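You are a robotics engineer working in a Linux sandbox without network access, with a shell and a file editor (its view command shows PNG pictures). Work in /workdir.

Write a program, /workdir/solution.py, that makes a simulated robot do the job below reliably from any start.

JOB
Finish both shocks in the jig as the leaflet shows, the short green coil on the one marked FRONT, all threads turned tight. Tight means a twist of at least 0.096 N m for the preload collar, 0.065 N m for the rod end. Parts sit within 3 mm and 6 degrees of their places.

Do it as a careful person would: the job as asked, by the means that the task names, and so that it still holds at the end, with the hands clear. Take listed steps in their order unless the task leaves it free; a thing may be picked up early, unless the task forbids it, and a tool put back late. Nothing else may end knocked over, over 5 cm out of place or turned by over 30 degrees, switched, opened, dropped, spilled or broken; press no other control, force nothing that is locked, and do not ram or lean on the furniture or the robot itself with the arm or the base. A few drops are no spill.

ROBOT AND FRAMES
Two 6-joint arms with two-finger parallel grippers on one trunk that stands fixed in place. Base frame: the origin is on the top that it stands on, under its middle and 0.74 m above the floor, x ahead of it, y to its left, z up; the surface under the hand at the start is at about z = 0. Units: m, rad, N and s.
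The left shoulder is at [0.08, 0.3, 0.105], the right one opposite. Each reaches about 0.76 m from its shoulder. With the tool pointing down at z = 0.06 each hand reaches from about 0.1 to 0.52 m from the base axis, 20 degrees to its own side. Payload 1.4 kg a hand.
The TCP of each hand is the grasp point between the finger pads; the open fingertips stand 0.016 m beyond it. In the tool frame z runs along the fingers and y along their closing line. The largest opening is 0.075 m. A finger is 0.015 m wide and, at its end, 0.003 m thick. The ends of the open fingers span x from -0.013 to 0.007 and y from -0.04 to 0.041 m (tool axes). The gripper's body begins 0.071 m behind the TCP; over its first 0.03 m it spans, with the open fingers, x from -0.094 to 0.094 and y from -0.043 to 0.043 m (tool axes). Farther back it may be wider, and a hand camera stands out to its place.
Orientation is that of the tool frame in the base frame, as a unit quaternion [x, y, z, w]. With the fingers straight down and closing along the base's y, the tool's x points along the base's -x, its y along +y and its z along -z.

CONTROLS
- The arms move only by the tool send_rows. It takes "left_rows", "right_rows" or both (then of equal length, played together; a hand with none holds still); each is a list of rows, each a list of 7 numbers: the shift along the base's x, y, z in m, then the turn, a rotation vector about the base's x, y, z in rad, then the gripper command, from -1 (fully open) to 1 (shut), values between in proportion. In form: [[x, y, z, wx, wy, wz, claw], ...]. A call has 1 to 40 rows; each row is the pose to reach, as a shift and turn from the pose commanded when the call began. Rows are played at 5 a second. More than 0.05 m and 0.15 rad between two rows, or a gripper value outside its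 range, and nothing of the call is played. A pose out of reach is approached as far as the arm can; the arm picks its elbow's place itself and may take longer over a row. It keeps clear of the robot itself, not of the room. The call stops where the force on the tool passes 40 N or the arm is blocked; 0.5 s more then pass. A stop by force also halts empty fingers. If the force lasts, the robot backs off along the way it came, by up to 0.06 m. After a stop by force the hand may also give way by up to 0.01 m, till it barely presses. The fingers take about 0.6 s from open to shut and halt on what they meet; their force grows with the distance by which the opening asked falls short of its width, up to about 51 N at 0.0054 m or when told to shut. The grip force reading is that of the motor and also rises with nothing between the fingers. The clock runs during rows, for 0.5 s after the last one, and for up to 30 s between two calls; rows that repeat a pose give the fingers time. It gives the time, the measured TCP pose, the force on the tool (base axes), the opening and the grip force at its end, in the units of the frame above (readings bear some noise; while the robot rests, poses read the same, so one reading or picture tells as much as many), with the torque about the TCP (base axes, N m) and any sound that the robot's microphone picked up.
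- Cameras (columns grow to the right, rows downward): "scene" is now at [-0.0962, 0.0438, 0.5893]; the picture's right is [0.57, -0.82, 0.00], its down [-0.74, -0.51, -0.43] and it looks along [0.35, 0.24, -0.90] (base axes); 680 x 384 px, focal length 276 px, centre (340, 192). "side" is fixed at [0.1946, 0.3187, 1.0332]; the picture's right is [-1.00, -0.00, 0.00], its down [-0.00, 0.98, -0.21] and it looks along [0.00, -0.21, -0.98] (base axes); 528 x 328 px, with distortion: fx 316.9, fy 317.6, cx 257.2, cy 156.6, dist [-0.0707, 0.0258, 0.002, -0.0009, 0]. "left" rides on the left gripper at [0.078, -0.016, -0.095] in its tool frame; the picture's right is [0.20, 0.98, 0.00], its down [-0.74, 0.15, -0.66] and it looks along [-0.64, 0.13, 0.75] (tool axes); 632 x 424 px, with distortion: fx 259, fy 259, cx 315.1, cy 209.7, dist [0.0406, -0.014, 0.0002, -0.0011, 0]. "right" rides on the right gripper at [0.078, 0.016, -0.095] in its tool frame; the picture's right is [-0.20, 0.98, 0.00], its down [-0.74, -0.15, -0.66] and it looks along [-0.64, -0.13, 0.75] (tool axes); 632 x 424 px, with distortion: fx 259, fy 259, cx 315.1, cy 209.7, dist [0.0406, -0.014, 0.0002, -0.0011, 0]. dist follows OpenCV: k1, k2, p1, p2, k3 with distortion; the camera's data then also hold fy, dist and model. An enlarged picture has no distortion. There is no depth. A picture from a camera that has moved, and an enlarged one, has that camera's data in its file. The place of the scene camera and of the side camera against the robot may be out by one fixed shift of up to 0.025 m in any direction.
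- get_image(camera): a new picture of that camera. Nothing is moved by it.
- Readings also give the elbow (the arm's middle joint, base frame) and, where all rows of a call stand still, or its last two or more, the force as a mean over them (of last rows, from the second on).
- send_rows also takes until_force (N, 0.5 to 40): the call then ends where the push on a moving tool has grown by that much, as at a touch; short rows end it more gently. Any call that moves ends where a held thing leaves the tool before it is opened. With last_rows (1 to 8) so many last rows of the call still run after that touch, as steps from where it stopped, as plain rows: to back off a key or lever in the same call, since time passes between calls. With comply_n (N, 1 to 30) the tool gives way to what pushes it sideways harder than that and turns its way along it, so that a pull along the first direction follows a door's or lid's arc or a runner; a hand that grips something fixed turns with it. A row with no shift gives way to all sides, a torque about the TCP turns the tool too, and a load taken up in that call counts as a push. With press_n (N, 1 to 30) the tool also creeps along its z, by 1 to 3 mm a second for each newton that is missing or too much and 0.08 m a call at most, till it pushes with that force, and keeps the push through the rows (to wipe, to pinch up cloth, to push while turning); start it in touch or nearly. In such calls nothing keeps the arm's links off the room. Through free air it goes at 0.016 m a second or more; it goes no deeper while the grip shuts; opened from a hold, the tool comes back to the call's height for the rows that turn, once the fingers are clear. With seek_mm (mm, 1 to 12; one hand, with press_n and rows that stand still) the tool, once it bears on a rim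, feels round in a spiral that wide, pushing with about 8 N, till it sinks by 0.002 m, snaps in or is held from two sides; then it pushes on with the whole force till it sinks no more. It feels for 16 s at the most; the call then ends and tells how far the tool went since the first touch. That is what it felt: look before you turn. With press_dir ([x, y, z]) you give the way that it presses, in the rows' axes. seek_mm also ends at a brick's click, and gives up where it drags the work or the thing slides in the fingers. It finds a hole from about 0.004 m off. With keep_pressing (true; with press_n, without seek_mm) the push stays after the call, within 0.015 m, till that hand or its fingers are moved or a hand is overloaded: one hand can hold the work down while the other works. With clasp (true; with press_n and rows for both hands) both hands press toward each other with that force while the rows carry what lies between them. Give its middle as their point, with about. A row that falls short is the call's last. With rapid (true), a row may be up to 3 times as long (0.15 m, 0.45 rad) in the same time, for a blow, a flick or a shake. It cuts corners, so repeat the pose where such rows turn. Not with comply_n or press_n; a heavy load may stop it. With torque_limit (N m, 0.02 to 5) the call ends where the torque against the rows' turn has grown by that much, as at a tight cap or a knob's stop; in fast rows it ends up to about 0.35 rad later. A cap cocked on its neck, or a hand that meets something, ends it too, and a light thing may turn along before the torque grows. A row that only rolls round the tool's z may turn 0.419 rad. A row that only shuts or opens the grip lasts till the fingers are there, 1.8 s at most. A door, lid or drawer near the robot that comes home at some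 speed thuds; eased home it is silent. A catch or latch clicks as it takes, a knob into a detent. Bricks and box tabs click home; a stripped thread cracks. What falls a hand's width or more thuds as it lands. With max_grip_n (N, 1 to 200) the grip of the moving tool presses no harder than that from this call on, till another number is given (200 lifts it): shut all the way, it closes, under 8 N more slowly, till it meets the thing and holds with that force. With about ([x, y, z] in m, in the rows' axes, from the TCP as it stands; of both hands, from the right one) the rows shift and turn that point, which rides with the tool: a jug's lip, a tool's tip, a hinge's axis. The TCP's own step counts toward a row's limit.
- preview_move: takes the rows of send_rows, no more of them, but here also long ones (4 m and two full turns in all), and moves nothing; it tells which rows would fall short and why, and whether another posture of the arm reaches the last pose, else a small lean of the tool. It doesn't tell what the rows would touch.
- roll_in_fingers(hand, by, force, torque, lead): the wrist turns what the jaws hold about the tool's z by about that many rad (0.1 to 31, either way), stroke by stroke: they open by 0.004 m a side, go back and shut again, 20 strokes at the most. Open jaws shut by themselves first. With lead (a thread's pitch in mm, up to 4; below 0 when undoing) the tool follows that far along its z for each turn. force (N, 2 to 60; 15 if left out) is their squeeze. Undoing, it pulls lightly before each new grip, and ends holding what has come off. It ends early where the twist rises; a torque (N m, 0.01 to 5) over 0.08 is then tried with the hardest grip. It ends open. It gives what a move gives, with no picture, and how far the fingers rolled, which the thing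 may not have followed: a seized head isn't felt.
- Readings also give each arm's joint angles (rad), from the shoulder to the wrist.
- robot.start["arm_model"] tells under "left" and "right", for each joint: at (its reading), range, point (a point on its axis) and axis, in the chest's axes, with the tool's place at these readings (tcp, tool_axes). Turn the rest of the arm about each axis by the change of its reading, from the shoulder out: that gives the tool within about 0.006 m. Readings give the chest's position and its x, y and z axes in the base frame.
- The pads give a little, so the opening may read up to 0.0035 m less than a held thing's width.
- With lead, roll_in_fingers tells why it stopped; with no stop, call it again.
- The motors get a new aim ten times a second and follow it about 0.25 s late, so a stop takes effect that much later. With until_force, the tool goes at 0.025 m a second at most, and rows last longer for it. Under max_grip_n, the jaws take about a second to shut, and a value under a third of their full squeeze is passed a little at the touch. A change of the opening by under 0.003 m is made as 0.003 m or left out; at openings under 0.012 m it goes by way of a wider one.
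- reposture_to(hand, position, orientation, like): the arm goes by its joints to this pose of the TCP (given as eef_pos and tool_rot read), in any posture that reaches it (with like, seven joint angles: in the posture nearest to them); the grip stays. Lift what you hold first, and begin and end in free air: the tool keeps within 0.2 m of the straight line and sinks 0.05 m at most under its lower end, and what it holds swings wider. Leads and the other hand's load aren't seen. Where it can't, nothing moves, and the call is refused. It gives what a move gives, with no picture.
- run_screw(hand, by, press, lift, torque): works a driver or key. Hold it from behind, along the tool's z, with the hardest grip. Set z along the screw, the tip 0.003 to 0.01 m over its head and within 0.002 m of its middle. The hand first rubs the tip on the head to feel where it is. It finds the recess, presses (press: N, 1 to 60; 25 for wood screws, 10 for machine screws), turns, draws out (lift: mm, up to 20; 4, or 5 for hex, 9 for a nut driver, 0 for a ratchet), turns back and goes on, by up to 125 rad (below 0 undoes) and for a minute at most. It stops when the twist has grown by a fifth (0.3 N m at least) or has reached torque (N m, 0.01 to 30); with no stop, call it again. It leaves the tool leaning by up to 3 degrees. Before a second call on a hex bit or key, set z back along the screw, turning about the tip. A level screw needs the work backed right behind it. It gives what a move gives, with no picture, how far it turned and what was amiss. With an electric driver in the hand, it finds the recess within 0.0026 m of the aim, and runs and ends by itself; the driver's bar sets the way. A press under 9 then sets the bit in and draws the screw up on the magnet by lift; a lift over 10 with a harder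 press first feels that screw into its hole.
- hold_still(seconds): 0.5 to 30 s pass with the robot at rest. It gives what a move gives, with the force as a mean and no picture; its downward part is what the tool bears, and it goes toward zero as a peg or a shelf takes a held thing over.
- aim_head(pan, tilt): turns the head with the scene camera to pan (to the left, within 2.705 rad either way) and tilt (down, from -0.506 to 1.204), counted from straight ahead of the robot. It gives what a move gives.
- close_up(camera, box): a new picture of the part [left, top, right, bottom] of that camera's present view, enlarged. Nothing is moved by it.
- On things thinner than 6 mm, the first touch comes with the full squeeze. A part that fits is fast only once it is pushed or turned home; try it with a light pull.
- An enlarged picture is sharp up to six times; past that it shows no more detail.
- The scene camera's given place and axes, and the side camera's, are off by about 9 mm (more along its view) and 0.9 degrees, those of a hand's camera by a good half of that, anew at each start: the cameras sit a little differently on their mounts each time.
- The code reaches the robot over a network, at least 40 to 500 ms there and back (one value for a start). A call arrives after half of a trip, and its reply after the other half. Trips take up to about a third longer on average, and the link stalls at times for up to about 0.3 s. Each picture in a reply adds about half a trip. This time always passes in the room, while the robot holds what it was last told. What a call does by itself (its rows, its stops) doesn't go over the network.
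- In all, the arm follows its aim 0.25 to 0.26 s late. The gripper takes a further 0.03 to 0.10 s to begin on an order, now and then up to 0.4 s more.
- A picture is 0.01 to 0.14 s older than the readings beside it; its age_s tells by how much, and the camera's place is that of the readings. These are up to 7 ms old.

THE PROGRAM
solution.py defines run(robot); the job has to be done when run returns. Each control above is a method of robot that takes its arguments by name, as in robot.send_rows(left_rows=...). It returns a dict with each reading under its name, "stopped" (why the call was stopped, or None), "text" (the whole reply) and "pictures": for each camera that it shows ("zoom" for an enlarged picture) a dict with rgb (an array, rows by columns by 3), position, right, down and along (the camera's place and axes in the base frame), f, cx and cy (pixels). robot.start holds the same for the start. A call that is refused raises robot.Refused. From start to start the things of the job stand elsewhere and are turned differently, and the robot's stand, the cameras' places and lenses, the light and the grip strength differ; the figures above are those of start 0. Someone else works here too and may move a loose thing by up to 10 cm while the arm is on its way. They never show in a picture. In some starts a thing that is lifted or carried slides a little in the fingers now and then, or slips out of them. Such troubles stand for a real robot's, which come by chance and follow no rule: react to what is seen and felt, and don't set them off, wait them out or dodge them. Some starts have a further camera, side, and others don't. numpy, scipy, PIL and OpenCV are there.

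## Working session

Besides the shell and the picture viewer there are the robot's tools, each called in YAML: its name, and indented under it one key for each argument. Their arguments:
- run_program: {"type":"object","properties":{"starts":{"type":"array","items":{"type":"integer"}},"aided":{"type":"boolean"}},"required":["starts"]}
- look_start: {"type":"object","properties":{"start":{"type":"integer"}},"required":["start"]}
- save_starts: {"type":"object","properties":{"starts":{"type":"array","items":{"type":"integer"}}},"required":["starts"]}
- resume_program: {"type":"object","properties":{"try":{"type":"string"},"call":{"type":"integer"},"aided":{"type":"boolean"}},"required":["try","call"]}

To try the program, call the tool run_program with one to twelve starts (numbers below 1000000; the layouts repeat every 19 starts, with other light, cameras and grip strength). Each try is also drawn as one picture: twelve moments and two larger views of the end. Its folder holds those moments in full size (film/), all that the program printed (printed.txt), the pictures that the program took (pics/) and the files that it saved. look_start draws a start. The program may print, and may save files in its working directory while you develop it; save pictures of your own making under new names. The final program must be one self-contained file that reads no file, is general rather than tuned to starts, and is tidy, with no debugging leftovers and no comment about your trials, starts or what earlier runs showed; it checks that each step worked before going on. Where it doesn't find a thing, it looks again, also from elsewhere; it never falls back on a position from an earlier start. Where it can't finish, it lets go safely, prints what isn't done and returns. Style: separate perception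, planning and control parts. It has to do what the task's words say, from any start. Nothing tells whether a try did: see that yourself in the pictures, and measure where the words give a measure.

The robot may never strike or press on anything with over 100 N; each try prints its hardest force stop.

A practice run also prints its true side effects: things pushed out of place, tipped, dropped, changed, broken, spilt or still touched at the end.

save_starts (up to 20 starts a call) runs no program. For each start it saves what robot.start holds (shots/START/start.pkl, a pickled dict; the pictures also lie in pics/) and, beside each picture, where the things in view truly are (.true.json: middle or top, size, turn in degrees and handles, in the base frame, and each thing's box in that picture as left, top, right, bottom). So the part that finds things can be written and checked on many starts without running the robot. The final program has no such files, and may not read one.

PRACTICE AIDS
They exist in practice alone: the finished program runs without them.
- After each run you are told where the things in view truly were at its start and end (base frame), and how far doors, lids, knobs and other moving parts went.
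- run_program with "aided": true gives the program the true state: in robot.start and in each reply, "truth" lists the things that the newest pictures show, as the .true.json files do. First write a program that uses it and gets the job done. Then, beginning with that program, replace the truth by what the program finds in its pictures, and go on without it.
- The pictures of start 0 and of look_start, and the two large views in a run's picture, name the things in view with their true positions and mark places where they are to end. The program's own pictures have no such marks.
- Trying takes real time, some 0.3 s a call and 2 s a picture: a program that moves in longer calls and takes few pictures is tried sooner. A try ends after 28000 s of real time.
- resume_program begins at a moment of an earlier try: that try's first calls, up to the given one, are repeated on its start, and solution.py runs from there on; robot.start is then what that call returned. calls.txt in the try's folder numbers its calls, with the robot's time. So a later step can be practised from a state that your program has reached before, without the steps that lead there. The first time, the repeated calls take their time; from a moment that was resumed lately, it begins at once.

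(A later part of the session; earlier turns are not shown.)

```bash
cd /workdir; cat src/a_geometry.py src/b_shapes.py
```

```text
"""Assemble two model-car shocks in a jig: collars, coils, spring cups, rod ends."""
import contextlib
import functools
import itertools

import cv2
import numpy as np
from scipy.linalg import block_diag
from scipy.spatial import ConvexHull
from scipy.spatial.transform import Rotation

MM = 0.001
DEG = np.pi / 180
X, Y, Z = np.eye(3)

# =============================================================================
# Geometry: a pose is a 4 x 4 matrix
# =============================================================================


def norm(v):
    return float(np.sqrt(np.dot(v, v)))


def unit(v):
    return v / np.maximum(np.linalg.norm(v, axis=-1, keepdims=True), 1e-12)


def skew(v):
    return np.array([[0, -v[2], v[1]], [v[2], 0, -v[0]], [-v[1], v[0], 0]])


def rotation(vector):
    angle = norm(vector)
    if angle < 1e-12:
        return np.eye(3)
    k = skew(vector) / angle
    return np.eye(3) + np.sin(angle) * k + (1 - np.cos(angle)) * k @ k


def rotation_vector(matrix):
    axis = 0.5 * (matrix - matrix.T)[(2, 0, 1), (1, 2, 0)]
    sine, cosine = norm(axis), 0.5 * (np.trace(matrix[:3, :3]) - 1)
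    if cosine < -0.99:
        return Rotation.from_matrix(matrix[:3, :3]).as_rotvec()
    return axis * (np.arctan2(sine, cosine) / sine if sine > 1e-9 else 1.0)


def swing(a, b):
    """The shortest rotation vector that takes direction a to direction b."""
    axis = np.cross(a, b)
    return unit(axis) * np.arctan2(norm(axis), np.dot(a, b))


def make_pose(position=(0, 0, 0), turn=(0, 0, 0)):
    pose = np.eye(4)
    pose[:3, :3] = turn if np.ndim(turn) == 2 else rotation(turn)
    pose[:3, 3] = position
    return pose


def inverse(pose):
    return make_pose(-pose[:3, 3] @ pose[:3, :3], pose[:3, :3].T)


def transform(pose, points):
    return np.asarray(points) @ pose[:3, :3].T + pose[:3, 3]


def moved(pose, shift=(0, 0, 0), turn=(0, 0, 0), about=None):
    """The pose after a turn about a point (its own origin by default) and a shift."""
    about = pose[:3, 3] if about is None else about
    matrix = rotation(turn)
    return make_pose(about + matrix @ (pose[:3, 3] - about) + shift, matrix @ pose[:3, :3])


def difference(goal, pose):
    """The shift and turn, as six numbers, that take pose to goal."""
    return np.r_[goal[:3, 3] - pose[:3, 3], rotation_vector(goal[:3, :3] @ pose[:3, :3].T)]


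def straight(start, goal, shift, turn):
    """Poses from start to goal, in equal steps of at most that shift and turn."""
    change = difference(goal, start)
    count = 1 + int(max(norm(change[:3]) / shift, norm(change[3:]) / turn))
    return [moved(start, *(share * change).reshape(2, 3)) for share in np.linspace(0, 1, count + 1)]


def spun(angles):
    """A stack of poses turned about z."""
    return np.array([make_pose(turn=angle * Z) for angle in angles])


def cube(centre, half):
    return centre + half * np.array(list(itertools.product((-1, 1), repeat=3)))


def ramp(value, zero, one):
    return np.clip((value - zero) / (one - zero), 0, 1)


class Lathe:
    """A solid of revolution. Its outline runs counter-clockwise as (radius, height, material) in mm."""

    def __init__(self, *outline):
        self.outline = MM * np.array([corner[:2] for corner in outline], float)
        self.materials = np.array([corner[2] for corner in outline[:-1]])

    def contours(self, eye, spacing):
        """Points and tangents along the rims and the silhouette lines."""
        points, tangents = [], []
        for radius, height in np.unique(self.outline, axis=0):
            if radius > 0:
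                angle = np.linspace(0, 2 * np.pi, max(12, int(2 * np.pi * radius / spacing)), endpoint=False)
                points.append(np.c_[radius * np.cos(angle), radius * np.sin(angle), 0 * angle + height])
                tangents.append(np.c_[-np.sin(angle), np.cos(angle), 0 * angle])
        for (r0, z0), (r1, z1) in zip(self.outline, self.outline[1:]):
            cosine = (r0 + (r1 - r0) * (eye[2] - z0) / (z1 - z0)) / max(norm(eye[:2]), 1e-9) if z1 != z0 else 2
            for side in (-1, 1) if abs(cosine) < 1 else ():
                angle = np.arctan2(eye[1], eye[0]) + side * np.arccos(cosine)
                out = np.array([np.cos(angle), np.sin(angle), 0])
                line, tangent = sample_line(r0 * out + z0 * Z, r1 * out + z1 * Z, spacing)
                points.append(line)
                tangents.append(tangent)
        return np.vstack(points), np.vstack(tangents)

    def cast(self, eye, rays):
        """Distance and material of the first hit of each ray."""
        (r0, z0), (r1, z1) = self.outline[:-1].T[..., None], self.outline[1:].T[..., None]
        flat = z1 == z0
        slope = (r1 - r0) / np.where(flat, 1, z1 - z0)
        base, gain = r0 + slope * (eye[2] - z0), slope * rays[:, 2]
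        across, along = (rays[:, :2] ** 2).sum(1), rays[:, :2] @ eye[:2]
        a, b, c = across - gain ** 2, along - base * gain, eye[:2] @ eye[:2] - base ** 2
        with np.errstate(invalid="ignore", divide="ignore"):
            t = (z0 - eye[2]) / rays[:, 2]
            radius = np.sqrt(eye[:2] @ eye[:2] + 2 * t * along + t * t * across)
            depth = np.where(flat & (t > 0) & ((radius - r0) * (radius - r1) <= 0), t, np.inf)
            for side in (-1, 1):
                t = (side * np.sqrt(b * b - a * c) - b) / a
                height = eye[2] + t * rays[:, 2]
                depth = np.where(~flat & (t > 0) & ((height - z0) * (height - z1) <= 0) & (t < depth), t, depth)
        return depth.min(0), self.materials[depth.argmin(0)]


class Block:
    """The convex hull of corners given in mm."""

    def __init__(self, corners, material):
        self.corners = MM * np.array(corners, float)
        self.material = material
        hull = ConvexHull(self.corners)
        self.planes = np.unique(hull.equations.round(9), axis=0)
        self.edges = [np.intersect1d(hull.simplices[i], hull.simplices[j])
                      for i, others in enumerate(hull.neighbors) for j in others
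                      if i < j and hull.equations[i, :3] @ hull.equations[j, :3] < 0.995]

    def contours(self, eye, spacing):
        lines = [sample_line(*self.corners[edge], spacing) for edge in self.edges]
        return np.vstack([line for line, _ in lines]), np.vstack([tangent for _, tangent in lines])

    def cast(self, eye, rays):
        slope = rays @ self.planes[:, :3].T
        t = -(self.planes[:, :3] @ eye + self.planes[:, 3]) / np.where(slope == 0, 1e-12, slope)
        enter, leave = np.where(slope < 0, t, 0).max(1), np.where(slope >= 0, t, np.inf).min(1)
        return np.where(enter < leave, enter, np.inf), np.full(len(rays), self.material)


def sample_line(start, end, spacing):
    count = max(1, int(norm(end - start) / spacing))
    share = (np.arange(count)[:, None] + 0.5) / count
    return start + share * (end - start), np.tile(unit(end - start), (count, 1))


def placed(shape, pose):
    """A shape is a list of (solid, pose); this gives it in the frame that pose is given in."""
    return [(solid, pose @ own) for solid, own in shape]


def cast(shape, eye, rays):
    depth, material = np.full(len(rays), np.inf), np.zeros(len(rays), int)
    for solid, pose in shape:
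        distance, kind = solid.cast((eye - pose[:3, 3]) @ pose[:3, :3], rays @ pose[:3, :3])
        nearer = distance < depth
        depth[nearer], material[nearer] = distance[nearer], kind[nearer]
    return depth, material


# =============================================================================
# The shapes of the kit and of the fingers
# =============================================================================

NOTHING, METAL, WOOD, WHITE_WALL, WHITE, BRASS, BLACK, GREEN, ORANGE, BLUE, RED = range(11)
ORIGIN = np.eye(4)


def box_shape(half_x, half_y, height, material):
    corners = itertools.product((-half_x, half_x), (-half_y, half_y), (0, height))
    return [(Block(list(corners), material), ORIGIN)]


class Kind:
    """A kind of loose part. Its frame lies in its lower face, with z up its axis as it is mounted."""

    def __init__(self, name, material, radius, height, shape):
        self.name, self.material, self.shape = name, material, shape
        self.radius, self.height = radius * MM, height * MM


class Coil(Kind):
    """A coil spring: its shape is its envelope, and its wire runs round both ends and along a helix."""

    def __init__(self, name, material, height, turns, wire=1.0, mean=12.0, shrink=0.98):
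        envelope = Lathe((0, 0, material), (13, 0, material), (13, height, material), (0, height))
        super().__init__(name, material, 13, height, [(envelope, ORIGIN)])
        self.lead = (height - 2 * wire) * MM / turns
        angle = 2 * np.pi * np.arange(-1 + 1 / 64, turns + 1, 1 / 32)
        rising = (angle > 0) & (angle < 2 * np.pi * turns)
        radius = mean * MM * np.where(rising, shrink, 1)
        self.wire = np.c_[radius * np.cos(angle), radius * np.sin(angle),
                          wire * MM + self.lead * np.clip(angle / (2 * np.pi), 0, turns)]


COLLAR = Kind("preload collar", RED, 15, 9, [(Lathe(
    (11, 0.3, RED), (14.5, 0.3, RED), (14.85, 0.6, RED), (14.85, 8.5, RED), (14.5, 8.8, RED), (10, 8.8, RED),
    (10, 2, RED), (11, 0.3)), ORIGIN)])
GREEN_COIL = Coil("short green coil", GREEN, 68, 7)
ORANGE_COIL = Coil("long orange coil", ORANGE, 84, 9)
CUP = Kind("spring cup", WHITE, 14, 12, [(Lathe(
    (2.37, 0, METAL), (9, 0, METAL), (9, 3.3, METAL), (14, 3.3, WHITE_WALL), (14, 8.97, WHITE), (2.37, 12, METAL),
    (2.37, 0)), ORIGIN)])
EYE_HEIGHT = 20.7 * MM
ROD_END = Kind("rod end", BLACK, 7, 28, [
    (Lathe((0, 0, BLACK), (5.8, 0, BLACK), (5.8, 10.2, BLACK), (3.35, 15.5, BLACK), (0, 15.5)), ORIGIN),
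    (Lathe((0, -4.5, BRASS), (3.1, -4.5, BRASS), (3.1, -4.3, BLACK), (5.5, -4.3, BLACK), (6.95, -2.9, BLACK),
           (6.95, 2.9, BLACK), (5.5, 4.3, BLACK), (3.1, 4.3, BRASS), (3.1, 4.5, BRASS), (0, 4.5)),
     make_pose(EYE_HEIGHT * Z, np.pi / 2 * X))])
COILS = (GREEN_COIL, ORANGE_COIL)


def lowest_point(kind, pose):
    return min(own[2, 3] + (solid.outline @ (-norm(own[:2, 2]), own[2, 2])).min()
               for solid, own in placed(kind.shape, pose))


class Shock:
    """One of the two shock bodies, with its measures in the jig's frame."""

    def __init__(self, name, y, body_top, tip, coil):
        self.name, self.body_top, self.tip = name, body_top * MM, tip * MM
        self.frame = make_pose((0, y * MM, 0))
        self.solid = Lathe((0, 24, BLUE), (12.77, 24, BLUE), (12.77, 31.05, BLUE), (11.9, 31.95, BLUE),
                           (9.8, 31.95, BRASS), (9.8, body_top, BRASS), (6.46, body_top + 3, BLACK),
                           (6.46, body_top + 7.95, BLACK), (2.85, body_top + 11.7, BLACK), (2, body_top + 11.7, METAL),
                           (2, tip - 0.7, METAL), (1.3, tip, METAL), (0, tip))
        self.seats = {COLLAR: 32 * MM, coil: 41 * MM, CUP: 37.9 * MM + coil.height, ROD_END: 49.9 * MM + coil.height}


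FRONT, REAR = SHOCKS = Shock("FRONT", 42.1, 75.9, 125.1, GREEN_COIL), Shock("REAR", -42.1, 89.9, 141.0, ORANGE_COIL)
KNOB = Lathe((0, 31.85, BLACK), (8.6, 31.85, BLACK), (8.6, 38.2, BLACK), (0, 38.2))
KNOB_FRAME = make_pose(13.35 * MM * Z, np.pi / 2 * Y)
JIG = box_shape(23.55, 71.7, 24, METAL) + [
    solid for shock in SHOCKS for solid in placed([(shock.solid, ORIGIN), (KNOB, KNOB_FRAME)], shock.frame)]
BOARD_SIZE, PEG_RADIUS = (100, 124), 9  # mm
PEG_PLACES = np.array(list(itertools.product((-27, 27), (-40, -31, 31, 40))))  # for either way round

MAX_GAP = 75 * MM
FINGERTIP = 16 * MM
FINGER_SECTIONS = np.array([  # z, the ends in x, and the inner and outer face in y, in mm
    (16, -5, 7, 0, 2.8), (-11.3, -28.9, 7.1, 0.76, 7.66), (-56, -62.1, 7.4, 3.57, 26.2)])
FINGER_BLOCKS = [
    (Block([(x, side * y, z) for z, *ends in pair for x in ends[:2] for y in ends[2:]], BLACK), side)
    for side in (-1, 1) for pair in zip(FINGER_SECTIONS, FINGER_SECTIONS[1:])]
PALM = [(Block([(x, y, z) for x, z in ((10, -56), (-38, -24), (-100, -24), (-100, -80), (10, -80))
                for y in (-90, 90)], METAL), ORIGIN)]


def finger_shape(gap):
    return [(block, make_pose((0, side * gap / 2, 0))) for block, side in FINGER_BLOCKS]


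# =============================================================================
# The arm's kinematics
# =============================================================================

JOINTS = [0, 1, 3, 4, 5, 6]


def axis_rotations(axis, angles):
    k = skew(axis)
    return np.eye(3) + np.sin(angles)[..., None, None] * k + (1 - np.cos(angles))[..., None, None] * (k @ k)


class Kinematics:
    """Closed-form kinematics: azimuth, three pitch joints, a sideways joint and a roll."""

    def __init__(self, model, chest):
        points, axes = np.array(model["point"])[JOINTS] + chest, np.array(model["axis"])[JOINTS]
        tool = make_pose(model["tcp"] + chest, Rotation.from_matrix(np.transpose(model["tool_axes"])).as_matrix())
        wrist = points[4] + axes[4] * ((points[5] - points[4]) @ axes[4])
        self.base = np.r_[points[0, :2], points[1, 2]]
        self.reach_offset = norm((points[1] - points[0])[:2])
        self.lengths = np.linalg.norm(np.diff([*points[1:4], wrist], axis=0), axis=1)
        self.tool_offset = (tool[:3, 3] - wrist) @ tool[:3, :3]
        joints = self.joints(tool)
        signs = np.sign((self.links(joints)[2] * axes).sum(1))
        limits = joints + signs * (np.array(model["range"])[JOINTS].T - np.array(model["at"])[JOINTS])
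        self.lower, self.upper = limits.min(0), limits.max(0)

    def links(self, q):
        """The tool's pose, and a point and the direction of each joint's axis; q may be a stack."""
        pitches = np.cumsum(q[..., 1:4], axis=-1)
        plane = axis_rotations(Z, q[..., 0])
        out, across = plane[..., 0], plane[..., 1]
        points = [self.base + 0 * out, self.base + self.reach_offset * out]
        for i, length in enumerate(self.lengths):
            pitch = pitches[..., i, None]
            points.append(points[-1] + length * (np.sin(pitch) * out + np.cos(pitch) * Z))
        wrist = plane @ axis_rotations(Y, pitches[..., 2]) @ axis_rotations(X, q[..., 4])
        tool = np.zeros((*q.shape[:-1], 4, 4))
        tool[..., :3, :3] = wrist @ axis_rotations(Z, q[..., 5])
        tool[..., :3, 3] = points[-1] + tool[..., :3, :3] @ self.tool_offset
        tool[..., 3, 3] = 1
        axes = [Z + 0 * out, across, across, across, wrist[..., 0], wrist[..., 2]]
        return tool, np.stack(points + points[-1:], -2), np.stack(axes, -2)

    def pose(self, q):
        return self.links(q)[0]

    def jacobian(self, q, about):
        _, points, axes = self.links(q)
        return np.c_[np.cross(axes, about - points), axes].T

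    def joints(self, tool):
        """The joint angles for a pose or a stack of poses; NaN where it is out of reach."""
        wrist = tool[..., :3, 3] - tool[..., :3, :3] @ self.tool_offset - self.base
        azimuth = np.arctan2(wrist[..., 1], wrist[..., 0])
        local = axis_rotations(Z, -azimuth) @ tool[..., :3, :3]
        pitch = np.arctan2(local[..., 0, 2], local[..., 2, 2]) % (2 * np.pi)
        upper_arm, forearm, hand = self.lengths
        out = np.hypot(wrist[..., 0], wrist[..., 1]) - self.reach_offset - hand * np.sin(pitch)
        up = wrist[..., 2] - hand * np.cos(pitch)
        with np.errstate(invalid="ignore"):
            elbow = np.arccos((out ** 2 + up ** 2 - upper_arm ** 2 - forearm ** 2) / (2 * upper_arm * forearm))
            sideways = -np.arcsin(local[..., 1, 2])
        shoulder = np.arctan2(out, up) - np.arctan2(forearm * np.sin(elbow), upper_arm + forearm * np.cos(elbow))
        roll = np.arctan2(local[..., 1, 0], local[..., 1, 1])
        return np.stack([azimuth, shoulder, elbow, pitch - shoulder - elbow, sideways, roll], -1)

    def margin(self, q):
        """How far the joints are from their ends and from the stretched elbow and wrist; -1 if out of reach."""
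        keep_off = np.array([0, 0, 0.3, 0, 0.15, 0])
        return np.nan_to_num(np.minimum(q - self.lower - keep_off, self.upper - keep_off - q).min(-1), nan=-1)


def hand_axes(heading, pitch=0.0, lean=0.0):
    """Tool axes with the camera behind the fingers as seen along heading; pitch lifts the fingers forward."""
    return axis_rotations(Z, np.asarray(heading)) @ axis_rotations(X, np.asarray(lean)) @ axis_rotations(
        Y, np.pi - np.asarray(pitch))
```

```bash
cd /workdir; cat src/i_job.py
```

```text
# =============================================================================
# Control: moving about and looking
# =============================================================================

SWEEP = [  # outward azimuth, the three pitch joints and the opening of the fingers
    (0.35, -0.3, 1.5, 1.68, MAX_GAP), (-0.25, -0.3, 1.5, 1.68, 0.074), (-0.85, -0.3, 1.5, 1.68, MAX_GAP),
    (-1.4, -0.3, 1.5, 1.68, MAX_GAP), (-1.0, -0.2, 1.1, 1.68, MAX_GAP), (-0.55, -0.2, 1.1, 1.68, MAX_GAP),
    (-0.1, -0.2, 1.1, 1.68, 0.06), (0.35, -0.2, 1.1, 1.68, 0.045)]
SEATED = 2 * MM
FINGERS_IN_VIEW = MM * np.array([(x, y, z) for x, z in ((7, 25), (0, -35)) for y in (-50, 50)])


class Workplace:
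    """Both arms in the scene: moves them round what is known, and keeps that up to date."""

    def __init__(self, robot):
        self.robot = robot
        self.arms = [Arm(robot, side) for side in ("left", "right")]
        self.calibration = Calibration([arm.model for arm in self.arms])
        self.scene = Scene(self.calibration)
        self.planner = Planner(self.scene, self.arms)
        self.snapshots = []

    def drive(self, arm, joints):
        if np.abs(joints - arm.joints).max() > 0.03:
            space = self.planner.space(arm, max(arm.gap, arm.opening), arm.held, other_parked=False)
            arm.travel(space.route(arm.joints, joints))

    def park(self, arm):
        self.drive(arm, self.planner.parked(arm))

    def go(self, arm, pose):
        joints = arm.solve(pose)
        self.park(self.planner.other(arm))
        self.drive(arm, joints)

    def visit(self, target, arms, earlier, ignore=None):
        """Bring the camera of one of the arms to a view of the target; gives that arm, or None."""
        views = {arm: self.planner.vantage(arm, target, earlier, ignore) for arm in arms}
        arm = max(arms, key=lambda each: views[each][0])
        score, joints = views[arm]
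        with contextlib.suppress(Setback):
            if score > -np.inf:
                self.park(self.planner.other(arm))
                arm.opening = MAX_GAP
                self.drive(arm, joints)
                return arm
        return None

    def snapshot(self, arm):
        """A wide view, and the bodies of the robot that it may show."""
        other, view = self.planner.other(arm), arm.look()
        robot = limbs(other.kinematics, other.joints) + limbs(arm.kinematics, arm.joints)[:3]
        self.snapshots.append((arm, arm.motors, view, robot))
        return view, robot

    def survey(self):
        """Look over the table: find the jig, learn the arms' errors, and map the parts and what is in the way."""
        scene = self.scene
        for arm in self.arms:
            arm.travel([self.planner.parked(arm)])
        if not any(self.sweep(offset) for offset in (0, -0.3, -0.15)):
            raise Setback("the jig was not found")
        for arm in self.arms:
            for _ in range(4):
                earlier = [motors for model, motors, *_ in self.calibration.sightings if model is arm.model]
                if self.visit(transform(scene.jig, 0.05 * Z), [arm], earlier):
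                    self.add_sighting(*self.sight_jig(arm, scene.jig))
        views = [view.moved(arm.model.camera(motors) @ inverse(view.pose)) for arm, motors, view, _ in self.snapshots]
        scene.furniture = [Obstacle(pose @ make_pose(-0.02 * Z), (*half, 0.02), doubt=3 * MM)
                           for pose, half in find_sheets(views, scene.jig)]
        self.search(scene.jig[:3, 3], 0.3, 22)
        masks = [covered(view, [each.points() for each in scene.bodies() + robot], 3) for *_, view, robot in self.snapshots]
        scene.clutter = [Clutter(*layer) for layer in find_clutter([view for *_, view, _ in self.snapshots], masks)]
        scene.floor, scene.limits[0] = -1, 0.62

    def sweep(self, offset):
        """Swing each arm over the table, well above it, and take pictures; tells whether the jig was found."""
        sightings = []
        for arm in self.arms:
            finger_views, outward = [], np.sign(arm.kinematics.base[1])
            for azimuth, *pitches, opening in SWEEP:
                arm.opening = opening
                self.drive(arm, np.r_[outward * (azimuth + offset), pitches, 0, 0])
                fit = find_jig(self.snapshot(arm)[0])
                if fit.support > 0.5:
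                    sightings.append(self.sight_jig(arm, fit.pose))
                if opening < MAX_GAP:
                    finger_views.append((arm.look(transform(arm.pose, FINGERS_IN_VIEW)), arm.gap))
            self.calibration.add_fingers(arm.model, fit_fingers(finger_views, arm.model.nominal_mount))
            self.park(arm)
        for sighting in sorted(sightings, key=lambda each: -each[-1].support * each[-1].count):
            self.add_sighting(*sighting)
        return self.scene.jig is not None

    @staticmethod
    def sight_jig(arm, pose):
        view = arm.look(transform(pose, cube(0.07 * Z, np.array([0.04, 0.09, 0.085]))))
        return arm.model, arm.motors, view.pose, find_jig(view)

    def add_sighting(self, model, motors, camera, fit):
        off = np.zeros(6) if self.scene.jig is None else difference(fit.pose, self.scene.jig)
        if fit.support > 0.6 and fit.count > 80 and norm(off[:3]) < 0.08 and norm(off[3:]) < 0.4:
            self.calibration.add_jig(model, motors, camera, fit)

    def search(self, centre, spread, looks):
        """Look for the missing parts from one place after another, first within about spread of the centre."""
        scene, coverage, earlier = self.scene, Coverage(centre, spread, self.scene.furniture), []
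        for _ in range(2 * looks):
            if not scene.missing() or len(earlier) == looks:
                break
            arm = self.visit(coverage.next_target(), self.arms, earlier)
            if arm:
                earlier.append(arm.joints)
                view, robot = self.snapshot(arm)
                bodies = [each.points() for each in scene.bodies() + robot]
                coverage.mark(view, covered(view, bodies, 10))
                for kind in scene.missing():
                    for guess, *_ in guess_parts(view, kind, bodies):
                        if kind in scene.missing() and norm(guess[:3, 3] - view.eye) < SIGHT:
                            self.examine(arm, Part(kind, guess), bodies)

    def examine(self, arm, guess, bodies):
        """Look closely at what may be a part, and note it in the scene if it is one."""
        kind, scene = guess.kind, self.scene
        view = arm.look(cube(guess.centre, kind.height / 2 + 16 * MM))
        for fit in recognise(view, kind, bodies, placed(JIG, scene.jig)):
            part = Part(kind, fit.pose)
            if all(norm(part.centre - each.centre) > 12 * MM for each in scene.loose(kind)):
                scene.parts.append(part)
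                scene.limits[1:] = np.maximum(scene.limits[1:], 0.08 + part.centre[1] * np.array([1, -1]))

    def take_bearing(self, arm):
        """Look at the jig to learn where the hand truly is; tells whether it was made out."""
        jig = self.scene.jig
        view = arm.look(transform(jig, cube(0.075 * Z, np.array([0.025, 0.07, 0.075]))))
        shape, covers = JIG + self.scene.mounted_shape(COLLAR), placed(self.scene.mounted_shape(*COILS, CUP, ROD_END), jig)
        covers += placed(arm.held.kind.shape, arm.pose @ arm.held.pose) if arm.held else []
        fit = best_fit(fit_shape([view], shape, jig, belief(3 * MM, 0.015), covers, reaches)
                       for reaches in ((10, 6, 3, 3), (28, 18, 10, 6, 3, 3)))
        if fit.support < 0.4 or fit.count < 40:
            return False
        self.calibration.add_jig(arm.model, arm.motors, view.pose, fit)
        return True

    def inspect(self, arm, kind, starts, doubt):
        """The pose of a part that should have about one of these poses; None if it is not made out."""
        view = arm.look(cube(Part(kind, starts[0]).centre, 0.4 * max(kind.height, 2 * kind.radius) + 12 * MM))
        others = JIG + self.scene.mounted_shape(*{COLLAR, CUP} - {kind})
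        fit = fit_part(view, kind, starts, doubt, 0.15, placed(others, self.scene.jig))
        return fit.pose if fit.support > 0.55 and fit.count > 30 else None

    def check_hold(self, arm):
        """See how the part sits in the fingers now."""
        if arm.gap < 5 * MM:
            raise Setback("the fingers are empty")
        kind, pose = arm.held.kind, arm.pose @ arm.held.pose
        tilted = [moved(pose, turn=angle * arm.pose[:3, 1], about=transform(arm.pose, 10 * MM * Z))
                  for angle in (-0.6, -0.3, 0.3, 0.6)]
        for starts, doubt in ([pose], 2 * MM), ([*nearby(pose), *tilted], 5 * MM):
            seen = self.inspect(arm, kind, starts, doubt)
            if seen is not None:
                arm.held.pose = inverse(arm.pose) @ seen
                return
        arm.pick.direct = False
        raise Setback(f"the {kind.name} can't be made out in the fingers")

    def measure(self, kind, shock):
        """How far above its seat a mounted part is, as seen from up to three places; None if it isn't seen."""
        seat, earlier = self.scene.on_axis(shock, shock.seats[kind]), []
        starts = seat @ spun(np.arange(6 if kind is ROD_END else 1) * np.pi / 6)
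        heights = []
        for _ in range(3):
            arm = self.visit(transform(self.scene.jig @ shock.frame, 0.06 * Z), self.arms, earlier, shock)
            if arm:
                earlier.append(arm.joints)
                self.take_bearing(arm)
                seen = self.inspect(arm, kind, starts, np.array([0.7, 0.7, 4]) * MM)
                heights += [] if seen is None else [seen[2, 3] - seat[2, 3]]
                if heights and abs(heights[-1]) < SEATED:
                    break
        return min(heights, key=abs, default=None)


def nearby(pose):
    return [pose] + [moved(pose, side * 6 * MM * way) for way in (X, Y, Z) for side in (-1, 1)]


# =============================================================================
# Control: threading a part on and screwing it down
# =============================================================================


class Threading:
    """Lowers the held part onto a shock, and feels for the way on."""

    def __init__(self, place, arm, shock, heading):
        self.place, self.arm, self.shock, self.heading = place, arm, shock, heading
        self.part = arm.held

    def tool(self, height, aside=0 * X):
        goal = moved(self.place.scene.on_axis(self.shock, height), aside, self.heading * Z)
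        return goal @ inverse(square_hold(self.part.pose))

    @property
    def level(self):
        return (self.arm.pose @ self.part.pose)[2, 3]

    def wriggle(self, top, bottom, radius, rows):
        """Go down in a spiral that widens to the radius and closes again."""
        radii = radius * np.minimum(np.linspace(0.3, 1.3, rows), np.linspace(4, 0, rows)).clip(0, 1)
        self.arm.follow([self.tool(height, size * AROUND[3 * i % len(AROUND)])
                         for i, (height, size) in enumerate(zip(np.linspace(top, bottom, rows), radii))])

    def aim(self):
        self.place.take_bearing(self.arm)
        self.place.check_hold(self.arm)

    def find_the_way_on(self):
        """A rod end goes on by a few mm only, so its face is set on the tip first, to feel it sink from there."""
        arm, kind = self.arm, self.part.kind
        mouth = self.shock.tip if kind in (CUP, ROD_END) else self.shock.body_top + 2 * MM
        asides = [size * AROUND[i] for size, ways in ((2.5 * MM, (0, 8, 4, 12)), (5 * MM, (2, 10))) for i in ways]
        first_touch = -np.inf

        def is_on():
            return 2 * MM < first_touch - self.level < 5.5 * MM if kind is ROD_END else self.level < mouth - 4 * MM

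        for aside in asides if kind is ROD_END else [0 * X, *asides[:4]]:
            arm.settle(self.tool(mouth + 6 * MM), 2 * MM, 2)
            self.aim()
            arm.settle(self.tool(mouth + 5 * MM, aside))
            arm.line(self.tool(mouth - 7 * MM, aside), step=2 * MM)
            first_touch = max(first_touch, self.level)
            for radius in (3 * MM, 5.5 * MM):
                if not is_on():
                    self.wriggle(mouth - 7 * MM, mouth - 10 * MM, radius, 24)
                if is_on():
                    return
            arm.line(self.tool(mouth + 6 * MM), step=3 * MM)
        arm.pick.direct = False
        raise Setback(f"the {kind.name} does not go on")

    def run(self):
        arm, kind, above = self.arm, self.part.kind, self.shock.tip + 14 * MM
        self.place.go(arm, self.tool(above))
        self.aim()
        arm.line(self.tool(above - 4 * MM))
        try:
            self.find_the_way_on()
            self.wriggle(self.level, release_height(kind, self.shock), 0.7 * MM, 12)
            self.place.scene.mounted[self.shock].append(kind)
            arm.release()
        finally:
            arm.rise(above - self.level)


class Screwing:
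    """Screws a mounted part down stroke by stroke, until it bears well more than the twist that is asked."""

    TIGHT = 0.2

    def __init__(self, place, kind, shock, plan):
        self.place, self.kind, self.shock, self.plan, self.arm = place, kind, shock, plan, plan.arm
        self.opening = 2 * kind.radius + 10 * MM
        self.force, self.least_gap, self.turns = (45, 24 * MM, 4) if kind is COLLAR else (35, 5 * MM, 6)

    def poses(self, headings):
        return self.place.planner.turning_poses(self.shock, self.plan.height, self.plan.pitch, headings)

    def way_in(self):
        return self.place.planner.way_in(self.shock, self.plan.height, self.plan.pitch, [self.plan.entry])[0]

    @property
    def heading(self):
        middle = self.plan.headings.mean()
        return middle + difference(self.arm.pose, self.poses([middle])[0])[5]

    def turn(self, heading, step=0.135, **options):
        self.arm.follow(self.poses(np.linspace(self.heading, heading, 2 + int(abs(heading - self.heading) / step))[1:]),
                        **options)

    def bears_twist(self):
        """Turn on slowly by a little, and tell whether the part stands against that."""
        with contextlib.suppress(Setback):
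            self.turn(self.heading - 5 * DEG, 1.5 * DEG)
        return self.arm.moment[2] > self.TIGHT and self.arm.gap > self.least_gap

    def stroke(self):
        """Grip the part and turn it by one stroke; tells whether it came tight."""
        arm = self.arm
        arm.grip(0, self.force)
        if arm.gap < self.least_gap:
            raise Setback(f"the {self.kind.name} is not on its thread")
        with contextlib.suppress(Setback):
            self.turn(self.plan.headings[-1], torque_limit=0.25)
            if arm.moment[2] < self.TIGHT:
                return False
        return self.bears_twist()

    def run(self):
        arm, plan = self.arm, self.plan
        arm.opening = self.opening
        self.place.go(arm, self.way_in()[0])
        self.place.take_bearing(arm)
        arm.settle(self.way_in()[0], 2 * MM, 2)
        arm.line(*self.way_in()[1:])
        try:
            for stroke in range(int(2 * np.pi * (self.turns + 2) / plan.sweep) + 1):
                self.turn(plan.headings[0])
                if stroke % 5 == 0:
                    self.place.take_bearing(arm)
                    arm.settle(self.poses(plan.headings[:1])[0], 1.2 * MM, 2)
                if self.stroke():
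                    return
                arm.grip(self.opening)
            raise Setback(f"the {self.kind.name} does not come tight")
        finally:
            arm.grip(self.opening)
            self.turn(plan.entry)
            arm.line(*self.way_in()[::-1])


# =============================================================================
# Control: the steps of the job
# =============================================================================

GRIP_FORCES = {COLLAR: 30, GREEN_COIL: 20, ORANGE_COIL: 20, CUP: 35, ROD_END: 45}
STEPS = [(list(shock.seats)[step], shock) for step in range(4) for shock in SHOCKS]


class Job(Workplace):
    def __init__(self, robot):
        super().__init__(robot)
        self.done = []
        self.lost_at = None

    def take(self, pick):
        """Take a loose part as planned and lift it, unless it turns out to lie otherwise than was thought."""
        arm, part, kind = pick.arm, pick.part, pick.part.kind
        planned, tool = Part(kind, pick.pose), pick.tool
        part.pose, arm.opening = pick.pose, pick.opening
        self.go(arm, moved(tool, pick.lift * Z))
        for lift in (pick.lift, pick.lift - 8 * MM, 12 * MM):
            arm.settle(moved(tool, lift * Z), 2 * MM, 2)
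            seen = self.inspect(arm, kind, nearby(part.pose)[:5 if lift == pick.lift else 1], 4 * MM)
            if seen is None:
                self.scene.parts.remove(part)
                self.lost_at = part.centre
                raise Setback(f"the {kind.name} is not where it was")
            part.pose = seen
            shift, turn = part.centre - planned.centre, swing(pick.pose[:3, 2], seen[:3, 2])
            if norm(shift) > 12 * MM or norm(turn) > 0.2:
                return arm.rise(pick.lift - lift)
            tool = moved(pick.tool, shift, turn, planned.centre)
        arm.settle(tool)
        arm.grip(0, GRIP_FORCES[kind])
        arm.held, arm.pick = Part(kind, inverse(arm.pose) @ part.pose), pick
        self.scene.parts.remove(part)
        arm.line(moved(tool, HOVER * Z), step=7 * MM)
        return self.check_hold(arm)

    def set_down(self, arm, shock):
        """Put the held part on a free place of the table, where it can be taken again for the shock."""
        tool, kind = self.planner.relay(arm, shock), arm.held.kind
        self.go(arm, moved(tool, HOVER * Z))
        with contextlib.suppress(Setback):
            self.check_hold(arm)
        tool = moved(tool, (1 * MM - lowest_point(kind, tool @ arm.held.pose)) * Z)
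        arm.settle(moved(tool, 6 * MM * Z), 2 * MM, 2)
        arm.line(tool, step=3 * MM)
        self.scene.parts.append(Part(kind, arm.pose @ arm.held.pose))
        arm.release()
        arm.rise(lift_over(self.scene.parts[-1], tool))

    def fetch(self, kind, shock):
        """Take the part of this kind that suits the shock best, or else a part that is in the way."""
        def best_pick():
            picks = [self.planner.pick(part, shock) for part in self.scene.loose(kind)]
            return max(filter(None, picks), key=lambda each: each.score, default=None)

        pick = best_pick() or self.planner.blocker(shock, best_pick)
        if pick is None:
            raise Failure(f"there is no way to take the {kind.name}")
        self.take(pick)

    def tighten(self, kind, shock):
        """Screw the part tight, or take away a loose part that is in the way; tells whether it is tight."""
        def roomy():
            return getattr(self.planner.strokes(kind, shock), "sweep", 0) > 55 * DEG

        pick = None if roomy() else self.planner.blocker(shock, roomy)
        plan = self.planner.strokes(kind, shock)
        if pick:
            self.take(pick)
        elif plan:
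            Screwing(self, kind, shock, plan).run()
        else:
            raise Failure(f"there is no room to turn the {kind.name}")
        return pick is None

    def advance(self, kind, shock):
        """Do whatever comes next for this step; tells whether the part should now be in its place."""
        scene, wanted = self.scene, kind not in self.scene.mounted[shock]
        arm = next((each for each in self.arms if each.held), None)
        if arm:
            usable = wanted and arm.held.kind is kind and arm.pick.direct
            score, heading = self.planner.mounting(arm, kind, arm.held.pose, shock) if usable else (-1, None)
            if score > 0:
                Threading(self, arm, shock, heading).run()
            else:
                self.set_down(arm, shock)
        elif self.lost_at is not None:
            centre, self.lost_at = self.lost_at, None
            self.search(centre, 0.12, 8)
        elif wanted and not scene.loose(kind):
            self.search(scene.jig[:3, 3], 0.4, 30)
            if not scene.loose(kind):
                raise Failure(f"no {kind.name} was found")
        elif wanted:
            self.fetch(kind, shock)
        else:
            return kind not in (COLLAR, ROD_END) or self.tighten(kind, shock)
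        return False

    def confirm(self, kind, shock):
        """Tells whether the part is seen in its place; if it isn't on the shock at all, it counts as lost."""
        height = self.measure(kind, shock)
        if height is None:
            self.scene.mounted[shock].remove(kind)
            self.lost_at = self.scene.on_axis(shock, 0)[:3, 3]
        return height is not None and abs(height) < SEATED

    def recover(self):
        """After a setback: note where it came, and lift the hands clear."""
        for arm in self.arms:
            self.planner.mishaps.append(arm.pose)
            if arm.held:
                arm.grip(0)
                if arm.gap < 5 * MM:
                    self.lost_at = arm.pose[:3, 3]
                    arm.release()
            if self.planner.space(arm, arm.gap, arm.held).clearance(arm.joints[None])[0] < 15 * MM or arm.pose[2, 3] < 0.1:
                arm.rise(30 * MM)

    def complete(self, kind, shock):
        troubled = False
        for _ in range(30):
            try:
                if troubled:
                    self.recover()
                    if kind in self.scene.mounted[shock]:
                        self.confirm(kind, shock)
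                    troubled = False
                if self.advance(kind, shock) and self.confirm(kind, shock):
                    return
            except Setback as setback:
                print(f"{shock.name} {kind.name}: {setback}; trying again")
                troubled = True
        raise Failure(f"the {kind.name} could not be fitted")

    def assemble(self):
        self.survey()
        for step in STEPS:
            self.complete(*step)
            self.done.append(step)

    def withdraw(self):
        """Set down whatever is still held, and take the hands clear."""
        for arm in sorted(self.arms, key=lambda each: each.held is None) * 2:
            try:
                if arm.held:
                    self.set_down(arm, FRONT)
                self.park(arm)
            except Setback:
                with contextlib.suppress(Setback):
                    self.recover()


def run(robot):
    job = Job(robot)
    try:
        job.assemble()
    except (Failure, Setback) as trouble:
        print(f"Stopped: {trouble}.")
    finally:
        job.withdraw()
    left = [f"{shock.name} {kind.name}" for kind, shock in STEPS if (kind, shock) not in job.done]
    print(f"Not done: {', '.join(left)}." if left else "Both shocks are finished.")
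```

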